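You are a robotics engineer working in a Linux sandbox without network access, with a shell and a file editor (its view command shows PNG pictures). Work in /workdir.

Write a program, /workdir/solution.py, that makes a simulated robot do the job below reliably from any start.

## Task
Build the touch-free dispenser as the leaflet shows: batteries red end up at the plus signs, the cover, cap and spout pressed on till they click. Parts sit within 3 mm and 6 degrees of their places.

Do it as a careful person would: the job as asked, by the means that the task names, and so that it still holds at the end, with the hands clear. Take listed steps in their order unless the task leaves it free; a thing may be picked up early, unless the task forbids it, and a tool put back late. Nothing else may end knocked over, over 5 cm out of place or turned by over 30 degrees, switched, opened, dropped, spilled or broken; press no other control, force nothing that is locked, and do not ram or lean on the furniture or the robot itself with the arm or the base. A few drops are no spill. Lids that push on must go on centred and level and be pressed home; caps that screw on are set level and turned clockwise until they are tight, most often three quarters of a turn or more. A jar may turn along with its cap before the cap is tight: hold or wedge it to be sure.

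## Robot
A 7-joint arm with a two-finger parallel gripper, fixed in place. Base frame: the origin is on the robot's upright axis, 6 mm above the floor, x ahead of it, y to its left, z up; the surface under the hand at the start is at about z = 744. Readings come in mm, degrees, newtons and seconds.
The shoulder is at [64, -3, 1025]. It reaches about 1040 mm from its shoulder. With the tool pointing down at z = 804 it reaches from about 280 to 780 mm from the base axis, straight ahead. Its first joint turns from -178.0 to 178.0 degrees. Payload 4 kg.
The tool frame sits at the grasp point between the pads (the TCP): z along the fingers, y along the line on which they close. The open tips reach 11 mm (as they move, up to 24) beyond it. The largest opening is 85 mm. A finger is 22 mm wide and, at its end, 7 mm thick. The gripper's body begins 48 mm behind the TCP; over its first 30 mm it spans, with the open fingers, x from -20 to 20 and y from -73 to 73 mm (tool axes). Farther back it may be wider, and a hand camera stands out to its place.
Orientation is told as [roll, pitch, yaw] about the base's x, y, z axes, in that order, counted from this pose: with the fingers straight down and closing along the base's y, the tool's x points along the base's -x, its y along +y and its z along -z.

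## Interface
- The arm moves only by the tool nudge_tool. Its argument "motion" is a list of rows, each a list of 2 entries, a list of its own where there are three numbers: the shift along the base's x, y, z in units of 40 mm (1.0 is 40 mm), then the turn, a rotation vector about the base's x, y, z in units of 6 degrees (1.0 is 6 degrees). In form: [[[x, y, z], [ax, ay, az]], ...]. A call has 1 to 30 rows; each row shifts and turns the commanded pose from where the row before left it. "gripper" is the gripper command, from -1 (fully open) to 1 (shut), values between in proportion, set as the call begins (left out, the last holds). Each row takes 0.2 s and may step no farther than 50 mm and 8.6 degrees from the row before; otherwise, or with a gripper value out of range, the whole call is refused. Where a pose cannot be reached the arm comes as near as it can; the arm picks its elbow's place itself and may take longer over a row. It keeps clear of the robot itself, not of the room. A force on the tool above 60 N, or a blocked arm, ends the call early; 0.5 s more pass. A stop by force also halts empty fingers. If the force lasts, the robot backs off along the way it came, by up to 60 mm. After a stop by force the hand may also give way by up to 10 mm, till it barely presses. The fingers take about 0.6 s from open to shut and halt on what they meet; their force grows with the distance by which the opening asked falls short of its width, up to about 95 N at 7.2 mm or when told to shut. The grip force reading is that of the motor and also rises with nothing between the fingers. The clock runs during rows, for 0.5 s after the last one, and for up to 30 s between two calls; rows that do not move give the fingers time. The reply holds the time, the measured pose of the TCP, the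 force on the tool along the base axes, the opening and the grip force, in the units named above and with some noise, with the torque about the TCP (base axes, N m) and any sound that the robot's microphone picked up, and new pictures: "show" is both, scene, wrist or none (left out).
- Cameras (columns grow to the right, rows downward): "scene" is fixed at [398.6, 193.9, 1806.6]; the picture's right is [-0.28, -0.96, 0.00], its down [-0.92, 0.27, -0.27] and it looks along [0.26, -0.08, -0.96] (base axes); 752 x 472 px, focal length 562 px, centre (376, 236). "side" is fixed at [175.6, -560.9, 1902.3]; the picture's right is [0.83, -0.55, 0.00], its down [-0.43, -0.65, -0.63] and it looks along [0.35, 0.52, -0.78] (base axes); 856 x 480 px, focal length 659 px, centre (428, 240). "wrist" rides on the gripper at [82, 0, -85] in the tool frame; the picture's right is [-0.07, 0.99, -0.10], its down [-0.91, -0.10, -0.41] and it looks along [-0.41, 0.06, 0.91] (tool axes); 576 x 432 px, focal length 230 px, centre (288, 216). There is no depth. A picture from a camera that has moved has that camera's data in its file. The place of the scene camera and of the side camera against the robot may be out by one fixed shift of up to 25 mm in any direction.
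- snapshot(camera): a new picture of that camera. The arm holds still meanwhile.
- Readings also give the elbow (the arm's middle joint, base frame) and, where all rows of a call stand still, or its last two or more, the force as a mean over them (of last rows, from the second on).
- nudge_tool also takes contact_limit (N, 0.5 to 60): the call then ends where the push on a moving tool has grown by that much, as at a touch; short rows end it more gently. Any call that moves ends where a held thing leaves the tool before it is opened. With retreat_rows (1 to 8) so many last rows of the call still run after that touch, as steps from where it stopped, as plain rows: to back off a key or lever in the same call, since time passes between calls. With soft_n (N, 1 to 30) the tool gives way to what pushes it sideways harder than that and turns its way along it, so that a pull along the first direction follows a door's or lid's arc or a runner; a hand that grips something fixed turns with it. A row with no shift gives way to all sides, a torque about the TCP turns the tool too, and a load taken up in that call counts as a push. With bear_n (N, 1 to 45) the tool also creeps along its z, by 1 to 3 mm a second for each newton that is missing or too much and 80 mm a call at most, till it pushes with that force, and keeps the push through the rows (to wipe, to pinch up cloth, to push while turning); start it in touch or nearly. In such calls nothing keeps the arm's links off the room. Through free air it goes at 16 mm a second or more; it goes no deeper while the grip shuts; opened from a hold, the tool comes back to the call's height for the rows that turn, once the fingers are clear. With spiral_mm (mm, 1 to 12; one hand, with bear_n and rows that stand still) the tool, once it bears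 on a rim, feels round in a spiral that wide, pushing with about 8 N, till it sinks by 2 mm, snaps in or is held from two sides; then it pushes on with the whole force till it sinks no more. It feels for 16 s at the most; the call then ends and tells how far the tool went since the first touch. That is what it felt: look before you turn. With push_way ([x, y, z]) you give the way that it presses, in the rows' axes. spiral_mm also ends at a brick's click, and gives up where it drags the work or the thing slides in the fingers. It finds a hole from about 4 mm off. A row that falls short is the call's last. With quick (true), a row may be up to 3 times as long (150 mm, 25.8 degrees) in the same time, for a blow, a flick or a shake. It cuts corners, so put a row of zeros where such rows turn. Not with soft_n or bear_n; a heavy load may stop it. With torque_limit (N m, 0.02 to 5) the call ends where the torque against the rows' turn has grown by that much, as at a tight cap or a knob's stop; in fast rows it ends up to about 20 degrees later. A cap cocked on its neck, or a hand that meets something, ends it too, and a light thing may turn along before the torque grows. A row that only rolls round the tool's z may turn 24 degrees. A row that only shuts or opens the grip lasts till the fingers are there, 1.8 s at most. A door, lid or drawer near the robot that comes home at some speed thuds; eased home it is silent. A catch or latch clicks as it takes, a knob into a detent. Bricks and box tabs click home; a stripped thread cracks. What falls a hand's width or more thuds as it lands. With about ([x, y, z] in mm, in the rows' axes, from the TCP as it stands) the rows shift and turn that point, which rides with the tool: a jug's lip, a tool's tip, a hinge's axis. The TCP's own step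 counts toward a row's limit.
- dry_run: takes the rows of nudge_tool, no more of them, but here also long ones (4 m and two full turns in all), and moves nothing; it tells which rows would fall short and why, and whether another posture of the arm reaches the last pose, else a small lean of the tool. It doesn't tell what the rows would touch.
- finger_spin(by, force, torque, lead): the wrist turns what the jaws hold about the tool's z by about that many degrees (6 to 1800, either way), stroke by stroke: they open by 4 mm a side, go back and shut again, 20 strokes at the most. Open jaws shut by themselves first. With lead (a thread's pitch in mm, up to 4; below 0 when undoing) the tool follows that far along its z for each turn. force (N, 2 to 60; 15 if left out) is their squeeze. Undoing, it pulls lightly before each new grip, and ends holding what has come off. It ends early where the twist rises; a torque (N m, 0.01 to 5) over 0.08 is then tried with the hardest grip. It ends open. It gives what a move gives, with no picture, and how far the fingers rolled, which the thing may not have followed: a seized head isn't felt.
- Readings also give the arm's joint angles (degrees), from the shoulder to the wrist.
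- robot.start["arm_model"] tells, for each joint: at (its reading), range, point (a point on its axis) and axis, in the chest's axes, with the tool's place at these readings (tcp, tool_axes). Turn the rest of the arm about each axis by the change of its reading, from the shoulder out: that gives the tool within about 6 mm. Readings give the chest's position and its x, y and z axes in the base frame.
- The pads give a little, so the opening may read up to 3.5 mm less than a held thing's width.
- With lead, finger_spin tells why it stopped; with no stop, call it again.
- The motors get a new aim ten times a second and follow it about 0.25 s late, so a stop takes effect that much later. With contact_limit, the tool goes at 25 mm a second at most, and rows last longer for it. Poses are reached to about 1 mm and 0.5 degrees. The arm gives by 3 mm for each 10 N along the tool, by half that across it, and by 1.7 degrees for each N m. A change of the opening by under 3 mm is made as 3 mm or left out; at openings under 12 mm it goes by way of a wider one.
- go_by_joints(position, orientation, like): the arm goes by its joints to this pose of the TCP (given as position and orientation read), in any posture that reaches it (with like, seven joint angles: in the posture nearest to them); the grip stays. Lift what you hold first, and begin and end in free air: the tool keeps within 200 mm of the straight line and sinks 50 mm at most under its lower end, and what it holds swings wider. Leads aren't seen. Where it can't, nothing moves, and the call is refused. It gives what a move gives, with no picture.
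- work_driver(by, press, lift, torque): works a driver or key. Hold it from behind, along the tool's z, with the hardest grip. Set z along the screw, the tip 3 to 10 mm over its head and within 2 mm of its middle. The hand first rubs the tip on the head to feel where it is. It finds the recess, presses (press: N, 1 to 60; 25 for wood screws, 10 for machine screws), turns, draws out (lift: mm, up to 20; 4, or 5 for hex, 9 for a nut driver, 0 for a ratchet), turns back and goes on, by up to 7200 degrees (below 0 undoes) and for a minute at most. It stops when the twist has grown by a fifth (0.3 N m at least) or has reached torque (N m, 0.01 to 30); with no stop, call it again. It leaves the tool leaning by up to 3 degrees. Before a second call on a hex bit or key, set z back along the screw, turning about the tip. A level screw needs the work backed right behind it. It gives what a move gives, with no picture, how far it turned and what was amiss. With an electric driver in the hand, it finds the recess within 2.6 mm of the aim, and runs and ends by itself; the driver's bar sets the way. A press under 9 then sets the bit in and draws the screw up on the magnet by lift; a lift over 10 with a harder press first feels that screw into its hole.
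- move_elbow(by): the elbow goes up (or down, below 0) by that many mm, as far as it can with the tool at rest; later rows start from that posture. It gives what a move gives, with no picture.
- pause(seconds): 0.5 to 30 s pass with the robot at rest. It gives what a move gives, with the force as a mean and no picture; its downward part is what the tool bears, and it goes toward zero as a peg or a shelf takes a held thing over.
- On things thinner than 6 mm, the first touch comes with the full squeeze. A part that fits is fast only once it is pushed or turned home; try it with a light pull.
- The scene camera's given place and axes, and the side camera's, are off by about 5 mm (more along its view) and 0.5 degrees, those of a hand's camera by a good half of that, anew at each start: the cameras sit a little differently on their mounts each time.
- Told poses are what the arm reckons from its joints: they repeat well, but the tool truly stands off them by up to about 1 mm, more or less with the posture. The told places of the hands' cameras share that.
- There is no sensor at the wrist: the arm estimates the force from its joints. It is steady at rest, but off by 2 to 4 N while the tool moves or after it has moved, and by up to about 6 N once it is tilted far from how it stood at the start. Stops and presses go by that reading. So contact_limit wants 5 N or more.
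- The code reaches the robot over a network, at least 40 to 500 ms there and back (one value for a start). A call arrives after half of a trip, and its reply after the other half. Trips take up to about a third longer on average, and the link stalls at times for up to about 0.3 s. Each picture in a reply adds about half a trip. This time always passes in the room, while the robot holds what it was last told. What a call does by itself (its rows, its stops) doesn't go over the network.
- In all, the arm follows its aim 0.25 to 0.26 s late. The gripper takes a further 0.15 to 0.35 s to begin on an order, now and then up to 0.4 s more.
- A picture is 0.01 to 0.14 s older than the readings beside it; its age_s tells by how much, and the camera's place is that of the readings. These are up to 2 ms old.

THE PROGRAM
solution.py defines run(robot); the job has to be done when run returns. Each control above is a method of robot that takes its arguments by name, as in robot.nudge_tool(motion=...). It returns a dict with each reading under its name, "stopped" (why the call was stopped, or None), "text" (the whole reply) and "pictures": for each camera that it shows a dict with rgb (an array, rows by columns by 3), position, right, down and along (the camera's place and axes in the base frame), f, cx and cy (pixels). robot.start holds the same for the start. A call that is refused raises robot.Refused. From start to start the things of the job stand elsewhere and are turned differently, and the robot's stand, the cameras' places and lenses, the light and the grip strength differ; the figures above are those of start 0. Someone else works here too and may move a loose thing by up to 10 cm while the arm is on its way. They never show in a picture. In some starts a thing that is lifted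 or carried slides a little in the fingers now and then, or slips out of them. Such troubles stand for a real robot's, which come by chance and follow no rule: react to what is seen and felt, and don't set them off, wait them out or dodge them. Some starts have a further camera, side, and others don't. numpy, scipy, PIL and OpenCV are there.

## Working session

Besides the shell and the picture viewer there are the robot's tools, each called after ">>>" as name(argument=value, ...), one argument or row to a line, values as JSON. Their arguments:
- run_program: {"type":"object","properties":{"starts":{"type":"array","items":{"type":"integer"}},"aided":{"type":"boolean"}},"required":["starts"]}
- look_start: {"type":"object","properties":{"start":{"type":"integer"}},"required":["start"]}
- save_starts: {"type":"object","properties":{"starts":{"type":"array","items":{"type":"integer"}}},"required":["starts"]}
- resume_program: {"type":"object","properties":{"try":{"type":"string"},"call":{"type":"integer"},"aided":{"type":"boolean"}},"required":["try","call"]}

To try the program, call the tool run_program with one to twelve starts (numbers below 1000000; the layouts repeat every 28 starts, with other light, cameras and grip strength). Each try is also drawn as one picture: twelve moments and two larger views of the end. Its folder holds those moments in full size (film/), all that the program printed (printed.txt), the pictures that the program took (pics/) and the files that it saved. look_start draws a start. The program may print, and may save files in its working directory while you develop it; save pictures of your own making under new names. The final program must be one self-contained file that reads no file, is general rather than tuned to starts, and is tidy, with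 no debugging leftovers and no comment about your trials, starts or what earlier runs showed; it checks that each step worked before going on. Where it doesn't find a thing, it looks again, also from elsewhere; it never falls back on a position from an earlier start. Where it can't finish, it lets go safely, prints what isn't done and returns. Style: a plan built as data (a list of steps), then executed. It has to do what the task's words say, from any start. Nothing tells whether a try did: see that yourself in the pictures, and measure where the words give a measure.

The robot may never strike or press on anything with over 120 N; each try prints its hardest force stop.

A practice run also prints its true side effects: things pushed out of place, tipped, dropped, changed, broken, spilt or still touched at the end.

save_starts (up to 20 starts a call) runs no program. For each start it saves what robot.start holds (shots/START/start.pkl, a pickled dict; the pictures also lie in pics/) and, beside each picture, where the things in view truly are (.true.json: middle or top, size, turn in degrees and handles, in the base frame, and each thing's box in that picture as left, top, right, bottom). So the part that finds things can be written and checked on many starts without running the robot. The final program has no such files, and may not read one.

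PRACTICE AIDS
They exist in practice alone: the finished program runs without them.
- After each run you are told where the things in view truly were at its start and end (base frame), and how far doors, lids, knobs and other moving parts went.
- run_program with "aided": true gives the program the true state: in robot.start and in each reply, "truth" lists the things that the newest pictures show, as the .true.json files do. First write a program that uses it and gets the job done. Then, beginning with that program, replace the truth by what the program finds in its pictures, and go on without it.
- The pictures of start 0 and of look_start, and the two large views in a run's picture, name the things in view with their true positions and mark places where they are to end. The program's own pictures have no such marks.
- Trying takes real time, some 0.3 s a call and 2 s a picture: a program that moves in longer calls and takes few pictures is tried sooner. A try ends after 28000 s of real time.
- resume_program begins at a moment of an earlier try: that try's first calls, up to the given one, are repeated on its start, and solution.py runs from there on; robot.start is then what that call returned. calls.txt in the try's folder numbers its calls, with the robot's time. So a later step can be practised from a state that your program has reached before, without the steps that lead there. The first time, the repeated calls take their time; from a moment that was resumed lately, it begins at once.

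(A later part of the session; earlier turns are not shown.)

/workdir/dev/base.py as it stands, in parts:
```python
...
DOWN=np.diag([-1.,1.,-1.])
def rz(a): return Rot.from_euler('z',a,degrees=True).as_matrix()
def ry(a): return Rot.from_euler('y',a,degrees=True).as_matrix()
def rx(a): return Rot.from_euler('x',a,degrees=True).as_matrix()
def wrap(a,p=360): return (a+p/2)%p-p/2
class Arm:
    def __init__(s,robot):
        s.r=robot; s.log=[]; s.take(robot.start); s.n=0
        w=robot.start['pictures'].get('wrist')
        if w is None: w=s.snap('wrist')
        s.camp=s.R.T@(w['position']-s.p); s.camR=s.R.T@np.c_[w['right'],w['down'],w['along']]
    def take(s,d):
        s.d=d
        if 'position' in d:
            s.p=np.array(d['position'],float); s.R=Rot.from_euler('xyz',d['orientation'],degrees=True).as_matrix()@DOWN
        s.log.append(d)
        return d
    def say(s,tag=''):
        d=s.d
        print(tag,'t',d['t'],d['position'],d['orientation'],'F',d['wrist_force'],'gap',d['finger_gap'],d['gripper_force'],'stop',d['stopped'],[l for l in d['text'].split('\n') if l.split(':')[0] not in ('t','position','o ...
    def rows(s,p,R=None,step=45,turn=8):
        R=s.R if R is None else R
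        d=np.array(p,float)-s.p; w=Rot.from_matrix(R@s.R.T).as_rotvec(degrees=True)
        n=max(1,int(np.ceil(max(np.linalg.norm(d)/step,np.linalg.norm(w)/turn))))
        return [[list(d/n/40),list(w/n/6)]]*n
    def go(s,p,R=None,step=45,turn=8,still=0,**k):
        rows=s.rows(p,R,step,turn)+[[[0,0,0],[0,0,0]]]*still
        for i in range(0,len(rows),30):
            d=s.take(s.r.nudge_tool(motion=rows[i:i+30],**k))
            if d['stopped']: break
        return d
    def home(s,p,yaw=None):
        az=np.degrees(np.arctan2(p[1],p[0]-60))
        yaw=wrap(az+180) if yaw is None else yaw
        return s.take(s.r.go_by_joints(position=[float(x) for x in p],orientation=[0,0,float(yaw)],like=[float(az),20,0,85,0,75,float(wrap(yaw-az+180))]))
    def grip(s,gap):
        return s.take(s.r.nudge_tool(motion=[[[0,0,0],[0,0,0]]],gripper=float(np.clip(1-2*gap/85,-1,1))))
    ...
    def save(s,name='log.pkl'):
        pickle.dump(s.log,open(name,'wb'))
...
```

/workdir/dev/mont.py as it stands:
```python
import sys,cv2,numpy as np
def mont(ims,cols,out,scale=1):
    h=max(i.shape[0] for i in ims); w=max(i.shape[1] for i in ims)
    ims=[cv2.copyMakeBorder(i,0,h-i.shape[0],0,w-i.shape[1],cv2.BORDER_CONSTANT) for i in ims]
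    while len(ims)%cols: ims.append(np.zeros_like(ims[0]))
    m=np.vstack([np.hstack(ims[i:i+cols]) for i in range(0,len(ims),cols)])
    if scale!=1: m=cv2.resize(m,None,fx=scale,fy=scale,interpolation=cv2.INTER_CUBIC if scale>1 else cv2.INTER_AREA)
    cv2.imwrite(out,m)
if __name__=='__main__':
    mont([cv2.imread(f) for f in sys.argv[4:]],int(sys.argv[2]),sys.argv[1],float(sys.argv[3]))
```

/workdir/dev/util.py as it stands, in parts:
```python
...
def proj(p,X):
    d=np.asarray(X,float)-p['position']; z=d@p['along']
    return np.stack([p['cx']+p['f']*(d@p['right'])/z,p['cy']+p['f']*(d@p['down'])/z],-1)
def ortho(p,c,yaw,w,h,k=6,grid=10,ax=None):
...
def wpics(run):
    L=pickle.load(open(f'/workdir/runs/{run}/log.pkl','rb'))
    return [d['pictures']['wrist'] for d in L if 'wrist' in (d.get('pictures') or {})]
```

```bash
cd /workdir; cat > dev/m6.py <<'E'
from util import *
from scipy.optimize import least_squares
from scipy.ndimage import map_coordinates
P=wpics('005_start0')[12:]
def seg(a,b,n):
    t=np.linspace(.1,.9,n)[:,None]; a=np.array(a,float);b=np.array(b,float)
    return a+(b-a)*t, np.tile((b-a)/np.linalg.norm(b-a),(n,1))
def circ(c,r,n):
    t=np.arange(n)*2*np.pi/n
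    return np.c_[c[0]+r*np.cos(t),c[1]+r*np.sin(t),np.full(n,c[2])],np.c_[-np.sin(t),np.cos(t),0*t]
def rect(w,y0,y1,z,n,x=0):
    return [seg([x-w,y0,z],[x+w,y0,z],n),seg([x+w,y0,z],[x+w,y1,z],n),seg([x+w,y1,z],[x-w,y1,z],n),seg([x-w,y1,z],[x-w,y0,z],n)]
G=dict(W=48,yf=-39.5,hy=91.8,hp=19.3,hr=8.1,tw=30.4,t0=13.2,t1=67.8,pw=17.7,p0=-28.6,p1=2.5,kw=4,k0=-33.3,sw=7.1,s0=73,s1=82.3)
def model(g):
    W=g['W'];L=[seg([-W+10,110,0],[W-10,110,0],16),seg([-W+10,g['yf'],0],[W-10,g['yf'],0],16),seg([W,-35,0],[W,105,0],24),seg([-W,-35,0],[-W,105,0],24)]
    for i in range(4):
        L.append(circ([(i-1.5)*g['hp'],g['hy'],0],g['hr'],16)); L+=rect(g['sw'],g['s0'],g['s1'],0,3,(i-1.5)*g['hp'])[1::2]
    L+=rect(g['tw'],g['t0'],g['t1'],0,12)+rect(g['pw'],g['p0'],g['p1'],0,8)[1:]
    L+=[seg([-17,g['p0'],0],[-5,g['p0'],0],4),seg([17,g['p0'],0],[5,g['p0'],0],4),seg([-3,g['k0'],0],[3,g['k0'],0],3),seg([g['kw'],-30,0],[g['kw'],-32,0],2),seg([-g['kw'],-30,0],[-g['kw'],-32,0],2)]
    return np.vstack([l[0] for l in L]),np.vstack([l[1] for l in L])
def corr(p,c,R):
    A=np.c_[p['right'],p['down'],p['along']]; B=A@Rot.from_rotvec(c[3:6],degrees=True).as_matrix()
    return dict(p,position=p['position']+A@c[:3],right=B[:,0],down=B[:,1],along=B[:,2],f=p['f']*(1+c[6]/100))
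def search(p,uv,n,rng):
    t=np.arange(-rng-1,rng+1.01,.25); q=uv[:,None]+t[None,:,None]*n[:,None]-.5
    g=cv2.GaussianBlur(p['rgb'].astype(np.float32),(0,0),.6)
    pr=np.stack([map_coordinates(g[...,c],[q[...,1],q[...,0]],order=3) for c in range(3)],-1)
    d=np.linalg.norm(pr[:,4:]-pr[:,:-4],axis=-1); tt=t[2:-2]
    i=np.clip(d.argmax(1),1,len(tt)-2); r=np.arange(len(i)); a,b,c=d[r,i-1],d[r,i],d[r,i+1]
    off=tt[i]+.25*.5*(a-c)/(a-2*b+c-1e-9)
    ok=(b>8)&(b>=a)&(b>=c)&(uv[:,0]>8)&(uv[:,0]<568)&(uv[:,1]>8)&(uv[:,1]<400)
    return uv+off[:,None]*n,ok
x=np.r_[639,-77,804.6,-158,np.zeros(7),list(G.values()),np.zeros(len(P)*3)]
def pts(x,i):
    X,T=model(dict(zip(G,x[11:]))); R=rz(x[3]); p=corr(P[i],x[4:11],None)
    W=X@R.T+x[:3]+x[11+len(G):].reshape(-1,3)[i]; uv=proj(p,W); t=proj(p,W+T@R.T*.1)-uv; t/=np.linalg.norm(t,axis=1)[:,None]
    return uv,np.c_[-t[:,1],t[:,0]]
x0=x.copy()
for rng,sg in ((6,.01),(4,.01),(2,1),(1.5,3)):
    M=[]
    for i in range(len(P)):
        uv,n=pts(x,i); e,ok=search(P[i],uv,n,rng); M.append((e,n,ok))
    def res(x,sep=False):
        r=[((pts(x,i)[0]-e)*n).sum(1)[ok] for i,(e,n,ok) in enumerate(M)]
        if sep: return r
        r=np.concatenate(r); 
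        return np.r_[np.sign(r)*np.sqrt(np.log1p((r/.4)**2)),(x-x0)[11:11+len(G)]/sg,x[4:11]/[3,3,3,.3,.3,.3,1],x[11+len(G):]/.3]
    x=least_squares(res,x,max_nfev=25).x
    print(np.round(x[:11],2),[round(float(np.median(abs(r))),2) for r in res(x,True)])
print({k:round(float(v),2) for k,v in zip(G,x[11:])}); print(np.round(x[11+len(G):].reshape(-1,3),2))
E
python3 dev/m6.py
```

```text
[ 6.3909e+02 -7.7250e+01  8.0649e+02 -1.5798e+02 -3.2200e+00  7.0000e-01
 -9.0000e-02  5.2000e-01  3.0000e-01 -1.7000e-01 -1.0900e+00] [0.23, 0.18, 0.19, 0.17, 0.31, 0.25, 0.84, 0.21]
[ 6.3915e+02 -7.7250e+01  8.0632e+02 -1.5792e+02 -3.1700e+00  1.9000e-01
 -3.9000e-01  3.9000e-01  2.8000e-01 -2.6000e-01 -7.9000e-01] [0.2, 0.14, 0.21, 0.13, 0.17, 0.2, 0.14, 0.2]
[ 6.3866e+02 -7.5620e+01  8.0720e+02 -1.5791e+02 -2.8100e+00 -2.0000e-02
 -2.1000e-01  3.2000e-01  1.7000e-01 -3.1000e-01  1.0000e-01] [0.16, 0.09, 0.12, 0.09, 0.1, 0.18, 0.14, 0.12]
[ 6.3852e+02 -7.5140e+01  8.0765e+02 -1.5791e+02 -2.7700e+00  1.0000e-02
 -1.1000e-01  3.0000e-01  1.7000e-01 -3.1000e-01  2.2000e-01] [0.17, 0.1, 0.1, 0.08, 0.11, 0.17, 0.14, 0.1]
{'W': 46.99, 'yf': -36.03, 'hy': 92.29, 'hp': 18.79, 'hr': 7.81, 'tw': 29.86, 't0': 15.67, 't1': 68.99, 'pw': 17.28, 'p0': -25.0, 'p1': 5.31, 'kw': 3.91, 'k0': -29.67, 'sw': 6.87, 's0': 73.02, 's1': 82.31}
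[[-0.35 -0.02  0.22]
 [ 0.33  0.36 -0.  ]
 [-0.13 -0.12 -0.02]
 [-0.11  0.09  0.12]
 [-0.11  0.1  -0.12]
 [-0.02 -0.41 -0.55]
 [ 0.21  0.12  0.24]
 [ 0.18 -0.12  0.11]]
```

```bash
cd /workdir; python3 - <<'E'
s=open('dev/base.py').read()
s=s.replace("s.take(robot.start); s.n=0","s.take(robot.start); s.cp,s.cR=s.p.copy(),s.R.copy()")
s=s.replace("""        R=s.R if R is None else R
        d=np.array(p,float)-s.p; w=Rot.from_matrix(R@s.R.T).as_rotvec(degrees=True)
""","""        R=s.cR if R is None else R
        d=np.array(p,float)-s.cp; w=Rot.from_matrix(R@s.cR.T).as_rotvec(degrees=True)
        s.cp=np.array(p,float); s.cR=R
""")
s=s.replace("            if d['stopped']: break","            if d['stopped'] or 'out of reach' in d['text']:\n                s.cp,s.cR=s.p.copy(),s.R.copy(); s.say('STOP'); break")
s=s.replace("        return s.take(s.r.go_by_joints(","        s.cp=np.array(p,float); s.cR=rz(yaw)@DOWN\n        return s.take(s.r.go_by_joints(")
s+="def tip(g): return 11+np.sqrt(57.5**2-(37-(85-g)/2)**2)-44.1\n"
open('dev/base.py','w').write(s)
E
cat > dev/e1.py <<'E'
def run(robot):
    a=Arm(robot)
    T={t['name']:t for t in robot.start['truth']}
    sc=robot.start['pictures']['scene']
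    try:
        a.home([500,200,1080],180)
        # name, tool yaw rel part, width, depth of tips under top, offset
        for name,dy,per,w,depth,off in [('battery',None,180,14.3,12,0),('battery cover',0,180,24,9,0),('pump cartridge',90,180,33.4,30,2),('drip grille',90,180,58.3,8,0),('soap tank',90,180,58.3,42,0),('tank strainer',0,180,30,7,0),('tank cap',0,1,44,16,0),('dispenser spout',90,180,23,28,29.5)]:
            t=T[name]
            yaw=-105+270 if dy is None else t['yaw']+dy
            if dy is None: yaw=255
            yaw=180+wrap(yaw-180,per); R=rz(yaw)@DOWN
            c=np.array(t['centre'])+rz(t['yaw'])@[0,off,0]; z=t['foot_top_z'][1]-depth+tip(w)
            a.go([c[0],c[1],920],R,gripper=1-2*(w+14)/85)
            a.go([c[0],c[1],z],step=20,still=1,show='wrist')
            a.take(robot.nudge_tool(motion=[[[0,0,0],[0,0,0]]],gripper=1-2*(w-3)/85,show='wrist')); a.say(name)
            a.go([c[0],c[1],z+40],step=8); a.go([c[0],c[1],1000],show='wrist'); a.say()
            q=sc['position']+sc['along']*170
            H=ry(-105)@rz(180)@DOWN
            a.go([600,190,1250],ry(-60)@rz(180)@DOWN)
            a.go(q-H[:,2]*25,H,still=1,show='scene')
            a.go(q-H[:,2]*25,H@rz(90),still=1,show='scene')
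            H=ry(-175)@rz(180)@DOWN
            a.go(q-H[:,2]*25,H,still=1,show='both'); a.say()
            a.go([600,190,1250],ry(-60)@rz(180)@DOWN)
            a.go([c[0],c[1],1000],R); a.go([c[0],c[1],z+40]); a.go([c[0],c[1],z],step=5);a.say(); a.grip(w+14); a.go([c[0],c[1],920])
    finally:
        a.save()
E
cat dev/base.py dev/e1.py > solution.py
```

```text
(no output)
```

>>> run_program(
  starts=[0],
  aided=true,
)

```text
start 0: the program ran to its end; ended at 332 s after 121 calls; force stops 0; side effects: none; picture: runs/007_start0/film.png
truly, at the start (base frame, mm): dispenser base middle [639.0, -77.0, 775.0], turned -158.0 degrees; battery middle [637.0, 294.0, 775.0], turned 54.0 degrees; battery middle [628.0, 260.0, 775.0], turned 5.0 degrees; battery middle [618.0, 225.0, 775.0], turned 36.0 degrees; battery middle [609.0, 191.0, 775.0], turned 179.0 degrees; drip grille middle [762.0, 170.0, 758.0], turned 138.0 degrees; pump cartridge middle [653.0, 169.0, 787.0], turned -22.0 degrees; soap tank middle [787.0, 248.0, 800.0], turned -46.0 degrees; tank strainer middle [576.0, 154.0, 769.0], turned -114.0 degrees; battery cover middle [688.0, 224.0, 756.0], turned 156.0 degrees; tank cap middle [651.0, 112.0, 763.0], turned 38.0 degrees; dispenser spout middle [744.0, 92.0, 784.0], turned -105.0 degrees
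truly, at the end (base frame, mm): dispenser base middle [639.0, -77.0, 775.0], turned -158.0 degrees; battery middle [637.0, 294.0, 775.0], turned 54.0 degrees; battery middle [628.0, 260.0, 775.0], turned 5.0 degrees; battery middle [619.0, 225.0, 775.0], turned 36.0 degrees; battery middle [610.0, 191.0, 775.0], turned 178.0 degrees; drip grille middle [765.0, 171.0, 758.0], turned 131.0 degrees; pump cartridge middle [662.0, 204.0, 765.0], turned -24.0 degrees; soap tank middle [799.0, 239.0, 800.0], turned -51.0 degrees; tank strainer middle [578.0, 153.0, 769.0], turned -114.0 degrees; battery cover middle [697.0, 245.0, 756.0], turned 158.0 degrees; tank cap middle [652.0, 112.0, 763.0], turned 38.0 degrees; dispenser spout middle [756.0, 93.0, 762.0], turned -97.0 degrees; dispenser parts tray middle [701.0, 190.0, 758.0], turned -105.0 degrees; dosing cup middle [824.0, -91.0, 769.0], turned -118.0 degrees; blue spray button middle [830.0, 369.0, 869.0], slid to -0.0 (shut 0.0, open 5.0); spray top middle [830.0, 369.0, 805.0], turned 24.0 degrees
truly, parts that move: white spray button slides from 0 (shut) to 5 (open) mm: -0 at the start, -0 to -0 on the way, -0 at the end; blue spray button slides from 0 (shut) to 5 (open) mm: -0 at the start, -0 to -0 on the way, -0 at the end
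4.3 [747.2, 234.7, 1055.5] [4.4, 12.4, -144.2] F [-0.4, -0.5, -1.7] gap 55.4 0.1 stop None ['out of reach, approached as far as the arm can: row 8 (row 8: joint 4 at its end (1 is at the shoulder); short by 4.0 mm and 1.0 degrees)']
 t 209.7 [793.7, 246.9, 854.1] [6.0, 13.6, -144.0] F [-1.4, -3.3, 22.8] gap 57.1 12.2 stop None []
tank strainer t 220.4 [576.2, 155.0, 806.2] [-0.4, -0.1, -113.9] F [0.3, -0.6, -0.9] gap 28.1 5.7 stop None ['mean force: [0.31, -0.58, -1.0]']
 t 223.9 [576.3, 154.4, 1000.0] [-0.1, 0.1, -114.0] F [0.0, -0.9, -0.3] gap 28.1 5.7 stop None []
 t 239.0 [442.0, 182.2, 1617.4] [179.9, 5.0, 0.1] F [1.9, -1.8, 0.2] gap 28.1 5.4 stop None []
 t 250.7 [576.8, 154.9, 807.2] [-0.1, -0.2, -113.9] F [-0.7, -1.1, 0.1] gap 28.1 5.5 stop None []
tank cap t 261.3 [651.5, 112.5, 784.7] [-0.1, 0.1, -179.8] F [0.3, -0.9, 1.9] gap 43.9 22.5 stop None ['mean force: [0.57, -0.82, -0.02]']
 t 264.8 [650.8, 112.0, 1001.6] [-0.1, 0.1, -179.8] F [-0.1, -0.1, -1.3] gap 43.9 23.3 stop None []
 t 278.4 [441.7, 182.0, 1618.8] [179.7, 4.9, -0.2] F [2.5, -2.6, -0.8] gap 43.9 22.3 stop None []
 t 289.9 [651.5, 112.8, 785.6] [-0.1, 0.0, -179.8] F [-2.1, -0.8, 0.2] gap 43.9 23.0 stop None []
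STOP t 295.8 [761.5, 87.0, 921.0] [-0.4, 0.1, 166.4] F [-1.2, -1.1, 0.4] gap 37.3 0.2 stop None ['out of reach, approached as far as the arm can: row 3 (row 3: joint 4 at its end (1 is at the shoulder); short by 12.0 mm and 1.0 degrees)']
dispenser spout t 299.5 [772.6, 84.1, 819.6] [-0.4, 0.0, 166.4] F [-0.1, -0.7, 0.1] gap 22.8 25.6 stop None ['mean force: [-0.16, -0.67, 0.07]']
STOP t 302.9 [770.7, 84.2, 894.2] [-0.5, 0.4, 166.4] F [-1.1, -1.6, -0.6] gap 22.8 25.1 stop None ['out of reach, approached as far as the arm can: row 2 (row 2: joint 4 at its end (1 is at the shoulder); short by 36.0 mm and 0.0 degrees)']
 t 302.9 [770.7, 84.2, 894.2] [-0.5, 0.4, 166.4] F [-1.1, -1.6, -0.6] gap 22.8 25.1 stop None ['out of reach, approached as far as the arm can: row 2 (row 2: joint 4 at its end (1 is at the shoulder); short by 36.0 mm and 0.0 degrees)']
 t 316.9 [441.3, 182.0, 1618.9] [179.8, 5.1, 0.0] F [2.6, -2.2, -0.9] gap 22.8 25.1 stop None []
STOP t 324.6 [753.7, 96.5, 1028.2] [-0.9, 6.5, 166.3] F [-1.6, -2.0, -0.4] gap 22.8 24.8 stop None ['out of reach, approached as far as the arm can: row 8 (row 8: joint 4 at its end (1 is at the shoulder); short by 35.0 mm and 7.0 degrees)']
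 t 329.1 [774.2, 84.5, 833.6] [-1.1, 7.0, 166.3] F [-3.9, -1.6, 15.2] gap 22.8 25.4 stop None []
```

```bash
cd /workdir; cut -c1-170 runs/007_start0/printed.txt | head -32; f=($(ls runs/007_start0/pics/*scene.png)); python3 - <<'E'
import sys; sys.path.insert(0,'dev')
from util import *
L=pickle.load(open('runs/007_start0/log.pkl','rb'))
S=[d['pictures']['scene']['rgb'][36:436,176:576,::-1] for d in L[1:] if 'scene' in d['pictures']]
mont(S,6,'v/a.png',0.8)
E
```

```text
battery t 14.6 [608.9, 191.1, 813.1] [0.0, -0.2, -105.0] F [0.0, -1.2, 0.6] gap 14.5 26.2 stop None ['mean force: [-0.04, -1.14, 0.63]']
 t 18.8 [608.9, 190.9, 999.7] [0.0, -0.2, -105.0] F [-1.2, -0.9, -0.8] gap 14.5 25.9 stop None []
 t 34.9 [440.0, 180.3, 1619.1] [179.9, 5.1, 0.0] F [2.7, -1.1, 0.1] gap 14.5 25.5 stop None []
 t 46.9 [609.1, 190.2, 814.7] [-0.1, 0.1, -105.0] F [-0.3, -1.0, 0.5] gap 14.5 26.0 stop None []
battery cover t 58.5 [689.9, 224.0, 787.4] [-0.2, 0.3, 156.0] F [-2.2, 0.3, 8.4] gap 21.4 0.8 stop None ['mean force: [-1.77, 0.77, 8.64]']
 t 62.9 [688.9, 223.3, 1000.9] [0.0, -0.1, 156.0] F [-1.1, 0.0, 0.2] gap 21.1 0.0 stop None []
 t 76.2 [441.9, 180.7, 1619.0] [179.8, 5.0, -0.3] F [2.3, -1.3, 0.7] gap 21.1 0.0 stop None []
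 t 88.3 [690.5, 224.5, 787.5] [-0.2, 0.0, 156.0] F [-1.4, -0.9, 6.6] gap 21.4 0.7 stop None []
pump cartridge t 99.1 [654.2, 170.7, 821.3] [0.0, -0.2, -111.9] F [1.0, -1.1, 2.5] gap 33.3 21.2 stop None ['mean force: [0.66, -0.93, 1.06]']
 t 102.6 [654.1, 171.2, 1001.9] [0.0, -0.1, -111.9] F [-0.1, -1.3, -1.0] gap 33.3 21.5 stop None []
 t 117.5 [442.0, 180.9, 1619.8] [179.9, 5.4, -0.1] F [1.5, -1.9, -0.1] gap 33.3 21.3 stop None []
 t 129.2 [654.6, 170.3, 821.2] [-0.1, -0.4, -112.0] F [-0.8, -1.0, -0.3] gap 33.3 21.6 stop None []
STOP t 133.7 [743.6, 169.7, 922.4] [-0.1, -0.1, -128.6] F [-0.6, -0.5, 1.1] gap 72.3 0.1 stop None ['out of reach, approached as far as the arm can: row 3 (row 3: joint 4
drip grille t 137.7 [762.5, 169.4, 778.0] [0.0, -0.1, -128.6] F [-0.9, -1.4, 0.7] gap 59.1 27.8 stop None ['mean force: [-0.95, -1.45, 0.4]']
STOP t 141.2 [760.4, 169.3, 866.7] [0.2, 0.2, -128.6] F [-0.2, -0.5, -0.3] gap 59.1 27.3 stop None ['out of reach, approached as far as the arm can: row 2 (row 2: joint 4
 t 141.2 [760.4, 169.3, 866.7] [0.2, 0.2, -128.6] F [-0.2, -0.5, -0.3] gap 59.1 27.3 stop None ['out of reach, approached as far as the arm can: row 2 (row 2: joint 4 at 
 t 156.3 [442.4, 181.4, 1618.0] [180.0, 5.4, -0.1] F [1.9, -2.4, -0.4] gap 59.1 27.1 stop None []
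STOP t 163.9 [743.6, 172.4, 1029.4] [2.8, 6.8, -137.0] F [-0.5, -0.6, -0.4] gap 59.1 26.6 stop None ['out of reach, approached as far as the arm can: row 9 (row 9: joint 
 t 168.5 [762.6, 170.2, 781.8] [2.7, 6.9, -137.0] F [-0.2, -0.9, 3.8] gap 59.1 26.2 stop None []
STOP t 173.4 [768.9, 193.9, 919.8] [2.2, 4.8, -136.8] F [-0.9, -1.0, 0.7] gap 72.9 0.1 stop None ['out of reach, approached as far as the arm can: row 1 (row 1: joint 4 a
STOP t 175.9 [775.3, 220.9, 873.9] [2.4, 5.1, -136.8] F [-0.3, -0.1, -0.2] gap 72.9 0.0 stop None ['out of reach, approached as far as the arm can: row 4 (row 4: joint 4 
soap tank t 177.5 [775.4, 220.5, 874.3] [2.4, 5.2, -136.8] F [0.2, -0.4, -0.7] gap 55.4 0.3 stop None ['mean force: [0.14, -0.32, -0.66]']
STOP t 179.3 [775.6, 226.4, 872.0] [2.5, 5.4, -136.3] F [0.3, 0.0, -0.1] gap 55.4 0.3 stop None ['out of reach, approached as far as the arm can: row 2 (row 2: joint 4 at
STOP t 181.3 [775.3, 228.1, 882.4] [2.6, 5.9, -136.3] F [0.2, -0.4, 0.5] gap 55.4 0.1 stop None ['out of reach, approached as far as the arm can: row 1 (row 1: joint 4 at
 t 181.3 [775.3, 228.1, 882.4] [2.6, 5.9, -136.3] F [0.2, -0.4, 0.5] gap 55.4 0.1 stop None ['out of reach, approached as far as the arm can: row 1 (row 1: joint 4 at its
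 t 196.5 [441.5, 180.9, 1620.2] [-179.9, 5.3, 0.3] F [1.9, -1.0, -0.7] gap 55.4 0.0 stop None []
STOP t 204.3 [747.2, 234.7, 1055.5] [4.4, 12.4, -144.2] F [-0.4, -0.5, -1.7] gap 55.4 0.1 stop None ['out of reach, approached as far as the arm can: row 8 (row 8: joint 
 t 209.7 [793.7, 246.9, 854.1] [6.0, 13.6, -144.0] F [-1.4, -3.3, 22.8] gap 57.1 12.2 stop None []
tank strainer t 220.4 [576.2, 155.0, 806.2] [-0.4, -0.1, -113.9] F [0.3, -0.6, -0.9] gap 28.1 5.7 stop None ['mean force: [0.31, -0.58, -1.0]']
 t 223.9 [576.3, 154.4, 1000.0] [-0.1, 0.1, -114.0] F [0.0, -0.9, -0.3] gap 28.1 5.7 stop None []
 t 239.0 [442.0, 182.2, 1617.4] [179.9, 5.0, 0.1] F [1.9, -1.8, 0.2] gap 28.1 5.4 stop None []
 t 250.7 [576.8, 154.9, 807.2] [-0.1, -0.2, -113.9] F [-0.7, -1.1, 0.1] gap 28.1 5.5 stop None []
```

View /workdir/v/a.png

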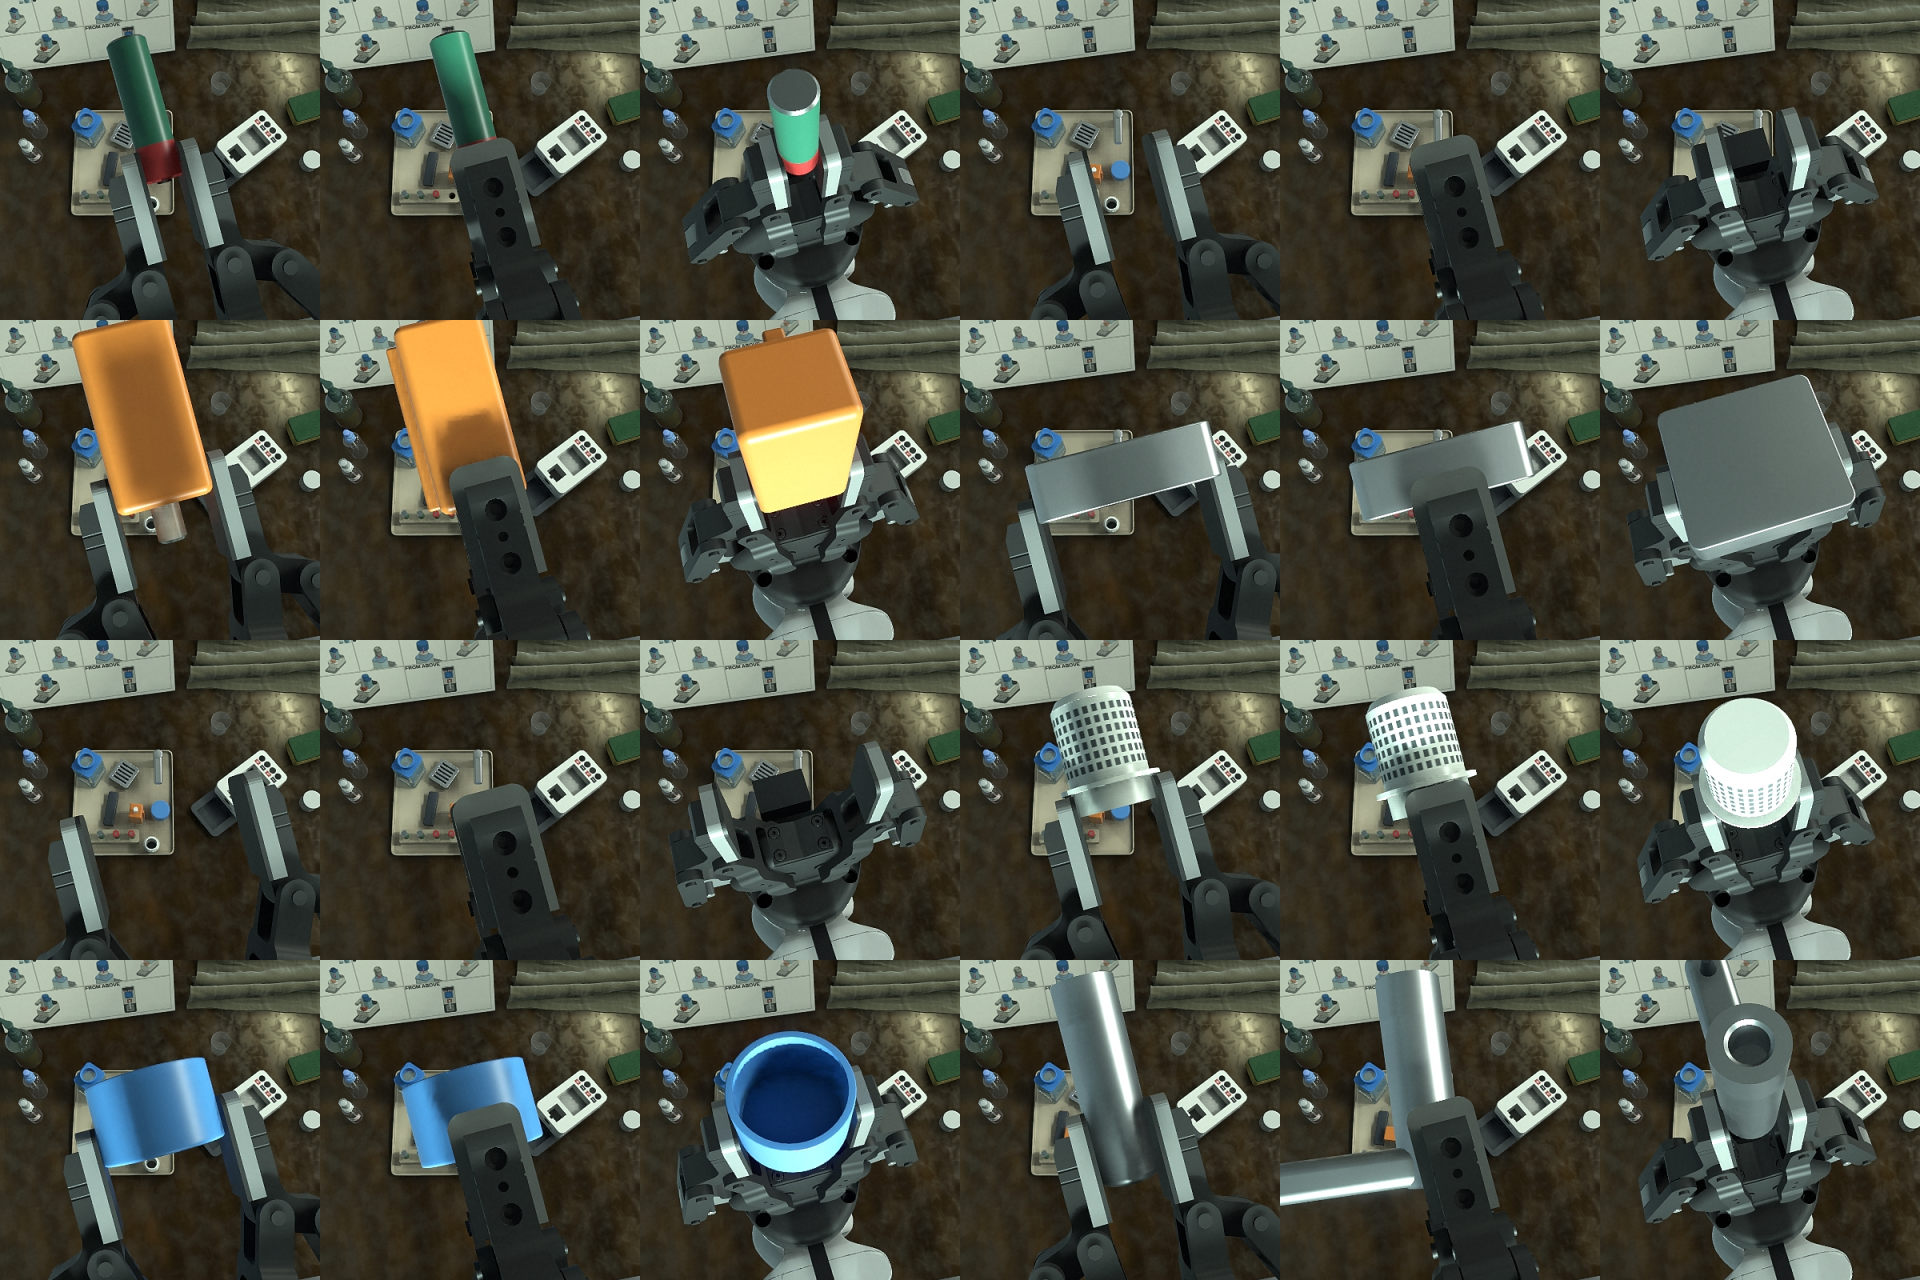

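>>> save_starts(
  starts=[28,29,30,31,32,33,34,35,36,37,38,39,40,41,56,57,84,85,1000,20001],
)

```text
shots/28: start.pkl, pics/000_scene.true.json, pics/000_wrist.true.json, pics/000_side.true.json
shots/29: start.pkl, pics/000_scene.true.json, pics/000_wrist.true.json, pics/000_side.true.json
shots/30: start.pkl, pics/000_scene.true.json, pics/000_wrist.true.json, pics/000_side.true.json
shots/31: start.pkl, pics/000_scene.true.json, pics/000_wrist.true.json, pics/000_side.true.json
shots/32: start.pkl, pics/000_scene.true.json, pics/000_wrist.true.json, pics/000_side.true.json
shots/33: start.pkl, pics/000_scene.true.json, pics/000_wrist.true.json, pics/000_side.true.json
shots/34: start.pkl, pics/000_scene.true.json, pics/000_wrist.true.json, pics/000_side.true.json
shots/35: start.pkl, pics/000_scene.true.json, pics/000_wrist.true.json, pics/000_side.true.json
shots/36: start.pkl, pics/000_scene.true.json, pics/000_wrist.true.json, pics/000_side.true.json
shots/37: start.pkl, pics/000_scene.true.json, pics/000_wrist.true.json, pics/000_side.true.json
shots/38: start.pkl, pics/000_scene.true.json, pics/000_wrist.true.json, pics/000_side.true.json
shots/39: start.pkl, pics/000_scene.true.json, pics/000_wrist.true.json, pics/000_side.true.json
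shots/40: start.pkl, pics/000_scene.true.json, pics/000_wrist.true.json, pics/000_side.true.json
shots/41: start.pkl, pics/000_scene.true.json, pics/000_wrist.true.json, pics/000_side.true.json
shots/56: start.pkl, pics/000_scene.true.json, pics/000_wrist.true.json, pics/000_side.true.json
shots/57: start.pkl, pics/000_scene.true.json, pics/000_wrist.true.json, pics/000_side.true.json
shots/84: start.pkl, pics/000_scene.true.json, pics/000_wrist.true.json, pics/000_side.true.json
shots/85: start.pkl, pics/000_scene.true.json, pics/000_wrist.true.json, pics/000_side.true.json
shots/1000: start.pkl, pics/000_scene.true.json, pics/000_wrist.true.json, pics/000_side.true.json
shots/20001: start.pkl, pics/000_scene.true.json, pics/000_wrist.true.json, pics/000_side.true.json
```

```bash
cd /workdir; cat > dev/m7.py <<'E'
from util import *
import os
def truth(s):
    seen={}
    for c in ('scene','side','wrist'):
        f=f'/workdir/shots/{s}/pics/000_{c}.true.json'
        if os.path.exists(f):
            for th in json.load(open(f))['things']: seen[(th['name'],tuple(th['centre']))]=th
    return list(seen.values())
if __name__=='__main__':
  for s in sorted(map(int,os.listdir('shots')),key=lambda s:(s%28,s)):
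    T={t['name']:t for t in truth(s)}
    if s>28 and s%28>2: print(s,os.path.exists(f'shots/{s}/pics/000_side.png'),end=';'); continue
    o=f"{s} side={int(os.path.exists(f'shots/{s}/pics/000_side.png'))} L={T['dispenser base']['size'][1]:.0f} "
    for n in ('dispenser base','soap tank','drip grille','dispenser spout','pump cartridge','battery cover'):
        c=T[n]['centre']; o+=f"{n.split()[1][:3]} r{np.hypot(c[0]-60,c[1]):.0f} y{wrap(T[n]['yaw']-np.degrees(np.arctan2(c[1],c[0]-60))):.0f}|"
    print(o)
E
python3 dev/m7.py
```

```text
0 side=1 L=220 bas r584 y-150|tan r768 y-65|gri r722 y124|spo r690 y-113|car r617 y-38|cov r667 y136|
28 side=1 L=220 bas r584 y-150|tan r768 y-65|gri r722 y124|spo r690 y-113|car r617 y-38|cov r667 y136|
56 side=1 L=220 bas r584 y-150|tan r768 y-65|gri r722 y124|spo r690 y-113|car r617 y-38|cov r667 y136|
84 side=1 L=220 bas r584 y-150|tan r768 y-65|gri r722 y124|spo r690 y-113|car r617 y-38|cov r667 y136|
1 side=1 L=219 bas r575 y-65|tan r764 y-154|gri r697 y-116|spo r685 y-108|car r617 y-39|cov r655 y-114|
29 side=1 L=219 bas r575 y-65|tan r764 y-154|gri r697 y-116|spo r685 y-108|car r617 y-39|cov r655 y-114|
57 side=1 L=219 bas r575 y-65|tan r764 y-154|gri r697 y-116|spo r685 y-108|car r617 y-39|cov r654 y-114|
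85 side=1 L=219 bas r575 y-65|tan r764 y-154|gri r697 y-116|spo r685 y-108|car r617 y-39|cov r655 y-114|
2 side=1 L=207 bas r596 y45|tan r740 y-77|gri r742 y176|spo r725 y-93|car r635 y154|cov r651 y-39|
30 side=1 L=207 bas r596 y45|tan r740 y-77|gri r742 y176|spo r725 y-93|car r635 y154|cov r651 y-39|
3 side=1 L=201 bas r607 y-49|tan r734 y71|gri r718 y-89|spo r742 y-79|car r661 y-62|cov r639 y85|
31 True;4 side=1 L=204 bas r619 y-54|tan r733 y121|gri r756 y-58|spo r759 y-78|car r646 y-107|cov r672 y-60|
32 True;5 side=1 L=204 bas r611 y-21|tan r737 y150|gri r716 y-131|spo r677 y-114|car r621 y141|cov r652 y52|
33 True;6 side=1 L=219 bas r597 y21|tan r746 y-76|gri r717 y175|spo r715 y-103|car r615 y35|cov r667 y53|
34 True;7 side=1 L=218 bas r585 y-41|tan r770 y76|gri r732 y177|spo r702 y-105|car r638 y84|cov r668 y-65|
35 True;8 side=1 L=222 bas r546 y-106|tan r754 y23|gri r786 y41|spo r783 y-77|car r664 y-13|cov r673 y114|
36 True;9 side=1 L=215 bas r605 y-84|tan r765 y78|gri r714 y5|spo r690 y-118|car r647 y-123|cov r682 y157|
37 True;20001 True;10 side=1 L=221 bas r455 y-122|tan r758 y-22|gri r712 y-125|spo r684 y-109|car r627 y6|cov r679 y137|
38 True;11 side=1 L=196 bas r479 y-58|tan r742 y-176|gri r737 y-91|spo r698 y-112|car r654 y45|cov r660 y53|
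39 True;12 side=1 L=224 bas r593 y-108|tan r755 y160|gri r704 y127|spo r687 y-105|car r618 y39|cov r668 y120|
40 True;13 side=1 L=204 bas r534 y-106|tan r719 y105|gri r651 y-68|spo r618 y-125|car r584 y42|cov r646 y-108|
41 True;14 side=1 L=220 bas r629 y-107|tan r802 y-153|gri r737 y-21|spo r722 y-114|car r647 y58|cov r699 y170|
15 side=1 L=221 bas r566 y-107|tan r748 y-38|gri r698 y-8|spo r676 y-110|car r594 y-32|cov r649 y-150|
16 side=1 L=212 bas r571 y54|tan r792 y-155|gri r763 y169|spo r733 y-107|car r677 y154|cov r700 y176|
17 side=1 L=211 bas r563 y-104|tan r761 y113|gri r694 y101|spo r663 y-124|car r624 y159|cov r672 y-37|
18 side=1 L=206 bas r558 y-95|tan r746 y-150|gri r731 y161|spo r729 y-96|car r628 y-103|cov r651 y-87|
19 side=1 L=196 bas r623 y77|tan r754 y-44|gri r700 y-122|spo r687 y-112|car r622 y-111|cov r678 y-101|
20 side=1 L=208 bas r583 y19|tan r781 y-117|gri r750 y-123|spo r747 y-96|car r659 y-96|cov r690 y-7|
1000 True;21 side=1 L=223 bas r638 y-78|tan r808 y-98|gri r745 y63|spo r752 y-100|car r662 y-39|cov r692 y25|
22 side=1 L=198 bas r599 y22|tan r771 y87|gri r735 y145|spo r716 y-106|car r658 y150|cov r677 y-143|
23 side=1 L=216 bas r662 y88|tan r790 y51|gri r755 y-62|spo r747 y-93|car r659 y-60|cov r687 y-179|
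24 side=1 L=200 bas r619 y-112|tan r760 y-53|gri r710 y158|spo r704 y-103|car r644 y51|cov r666 y-1|
25 side=1 L=203 bas r563 y-102|tan r763 y-39|gri r708 y44|spo r687 y-111|car r637 y-29|cov r670 y4|
26 side=1 L=205 bas r513 y52|tan r770 y-32|gri r713 y65|spo r690 y-118|car r638 y-11|cov r687 y132|
27 side=1 L=216 bas r571 y116|tan r757 y25|gri r724 y-86|spo r731 y-91|car r648 y-12|cov r669 y-102|
```

```bash
cd /workdir; cat > dev/e1.py <<'E'
def run(robot):
    a=Arm(robot)
    T={t['name']:t for t in robot.start['truth']}
    sc=robot.start['pictures']['scene']
    def view(target,dist,yaw,tilt=0,roll=0):
        R=rz(yaw)@ry(tilt)@rx(roll)@DOWN
        al=R@np.array([-np.sin(.2),0,np.cos(.2)])
        p=np.array(target)-al*dist-R@a.camp
        a.go(p,R,still=2,show='wrist')
    try:
        a.home([500,0,1000],180)
        b=np.array([650,-105,805])
        for yaw,tilt,dist in [(180,0,170),(90,0,150),(20,0,130),(180,25,140),(270,0,150),(180,-20,200)]: view(b,dist,yaw,tilt)
        a.go([600,190,1000],rz(180)@DOWN)
        view([700,190,760],300,195,10)
        view([787,248,830],150,195,25)
        view([787,248,810],170,195,55)
        view([750,92,790],170,195,30)
        view([750,92,790],170,130,50)
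        view([620,150,780],150,130,40)
        view([600,200,770],150,195,60)
        view([600,200,770],150,195,0)
        t=T['battery cover']; R=rz(156)@DOWN; c=t['centre']; w=24; z=764-8+tip(w)
        a.go([c[0],c[1],920],R,gripper=1-2*(w+5)/85)
        c=np.array(c)+rz(156)@[25,0,0]
        a.go([c[0],c[1],z],step=20,still=1,show='wrist')
        a.take(robot.nudge_tool(motion=[[[0,0,0],[0,0,0]]],gripper=1-2*(w-4)/85,show='wrist')); a.say()
        a.go([c[0],c[1],z+40],step=8); a.go([600,200,1000],show='wrist'); a.say()
        q=sc['position']+sc['along']*170
        a.go([600,190,1250],ry(-60)@rz(180)@DOWN)
        H=ry(-105)@rz(180)@DOWN
        a.go(q-H[:,2]*25,H@rz(90),still=1,show='scene')
        H=ry(-175)@rz(180)@DOWN
        a.go(q-H[:,2]*25,H,still=1,show='scene')
        H=np.c_[-sc['along'],-sc['down'],-sc['right']]
        H=np.c_[-sc['along'],np.cross(-sc['down'],-sc['along']),-sc['down']]
        q=sc['position']+sc['along']*400+H[:,2]*80
        a.go(q,H,still=1,show='scene')
        for g in (85,55,0): a.go(q,H,gripper=1-2*g/85,still=8,show='scene')
        a.go(q,H@rz(90),still=1,show='scene')
    finally:
        a.save()
E
cat dev/base.py dev/e1.py > solution.py
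```

```text
(no output)
```

>>> run_program(
  starts=[0],
  aided=true,
)

```text
start 0: the program ran to its end; ended at 87 s after 29 calls; force stops 0; side effects: td tray was pushed out of place; picture: runs/009_start0/film.png
truly, at the start (base frame, mm): dispenser base middle [639.0, -77.0, 775.0], turned -158.0 degrees; battery middle [637.0, 294.0, 775.0], turned 54.0 degrees; battery middle [628.0, 260.0, 775.0], turned 5.0 degrees; battery middle [618.0, 225.0, 775.0], turned 36.0 degrees; battery middle [609.0, 191.0, 775.0], turned 179.0 degrees; drip grille middle [762.0, 170.0, 758.0], turned 138.0 degrees; pump cartridge middle [653.0, 169.0, 787.0], turned -22.0 degrees; soap tank middle [787.0, 248.0, 800.0], turned -46.0 degrees; tank strainer middle [576.0, 154.0, 769.0], turned -114.0 degrees; battery cover middle [688.0, 224.0, 756.0], turned 156.0 degrees; tank cap middle [651.0, 112.0, 763.0], turned 38.0 degrees; dispenser spout middle [744.0, 92.0, 784.0], turned -105.0 degrees
truly, at the end (base frame, mm): dispenser base middle [639.0, -77.0, 775.0], turned -158.0 degrees; battery middle [486.0, 245.0, 775.0], turned 105.0 degrees; battery middle [507.0, 217.0, 775.0], turned 62.0 degrees; battery middle [529.0, 188.0, 775.0], turned 88.0 degrees; battery middle [550.0, 160.0, 775.0], turned -130.0 degrees; drip grille middle [662.0, 268.0, 758.0], turned -170.0 degrees; pump cartridge middle [587.0, 186.0, 787.0], turned -16.0 degrees; soap tank middle [616.0, 337.0, 800.0], turned 6.0 degrees; tank strainer middle [565.0, 109.0, 769.0], turned -50.0 degrees; battery cover middle [574.0, 244.0, 756.0], turned -152.0 degrees; tank cap middle [641.0, 146.0, 763.0], turned 90.0 degrees; dispenser spout middle [709.0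, 203.0, 782.0], turned -53.0 degrees
truly, parts that move: white spray button slides from 0 (shut) to 5 (open) mm: -0 at the start, -0 to -0 on the way, -0 at the end
STOP t 54.5 [641.4, 212.2, 889.4] [0.1, 0.1, 169.2] F [-0.8, -1.5, 1.6] gap 28.7 0.1 stop None ['out of reach, approached as far as the arm can: row 4 (row 4: joint 7 at its end (1 is at the shoulder); short by 23.0 mm and 5.0 degrees)']
STOP t 55.4 [642.6, 215.7, 876.8] [0.0, 0.1, 169.7] F [-0.6, -0.7, 0.4] gap 28.7 0.4 stop None ['out of reach, approached as far as the arm can: row 1 (row 1: joint 7 at its end (1 is at the shoulder); short by 6.0 mm and 0.0 degrees)']
 t 56.9 [642.5, 215.7, 876.9] [0.1, 0.2, 169.7] F [-0.5, -0.6, 0.3] gap 20.1 0.5 stop None ['mean force: [-0.5, -0.67, 0.3]']
STOP t 58.1 [643.6, 218.3, 872.2] [0.1, 0.2, 169.7] F [-0.3, -0.8, 0.2] gap 20.1 0.5 stop None ['out of reach, approached as far as the arm can: row 1 (row 1: joint 7 at its end (1 is at the shoulder); short by 3.0 mm and 0.0 degrees)']
 t 59.8 [599.6, 199.5, 999.9] [0.0, 0.2, 169.7] F [0.5, -0.5, 0.8] gap 19.5 0.0 stop None []
STOP t 65.7 [518.5, 185.9, 1423.1] [-75.5, 47.2, 110.1] F [0.6, -1.4, -1.2] gap 19.5 0.1 stop None ['out of reach, approached as far as the arm can: row 6 (row 6: joint 7 at its end (1 is at the shoulder); short by 4.0 mm and 1.0 degrees)']
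```

```bash
cd /workdir; python3 - <<'E'
import sys; sys.path.insert(0,'dev')
from util import *
L=pickle.load(open('runs/008_start0/log.pkl','rb'))
S=[d for d in L[1:] if 'scene' in d['pictures']]
ims=[cv2.resize(d['pictures']['scene']['rgb'][:,140:612,::-1],(600,600)) for d in S[1:2]]
for d in S[2:]:
    R=Rot.from_euler('xyz',d['orientation'],degrees=True).as_matrix()@DOWN
    p=d['pictures']['scene']
    ax=np.c_[R[:,1] if d is not S[-1] else R[:,0],R[:,2]]
    ims.append(ortho(p,np.array(d['position'])-R[:,2]*60,0,220,220,2.8,20,ax))
mont(ims,3,'v/a.png')
E
```

```text
Traceback (most recent call last):
  File "<stdin>", line 3, in <module>
FileNotFoundError: [Errno 2] No such file or directory: 'runs/008_start0/log.pkl'
```

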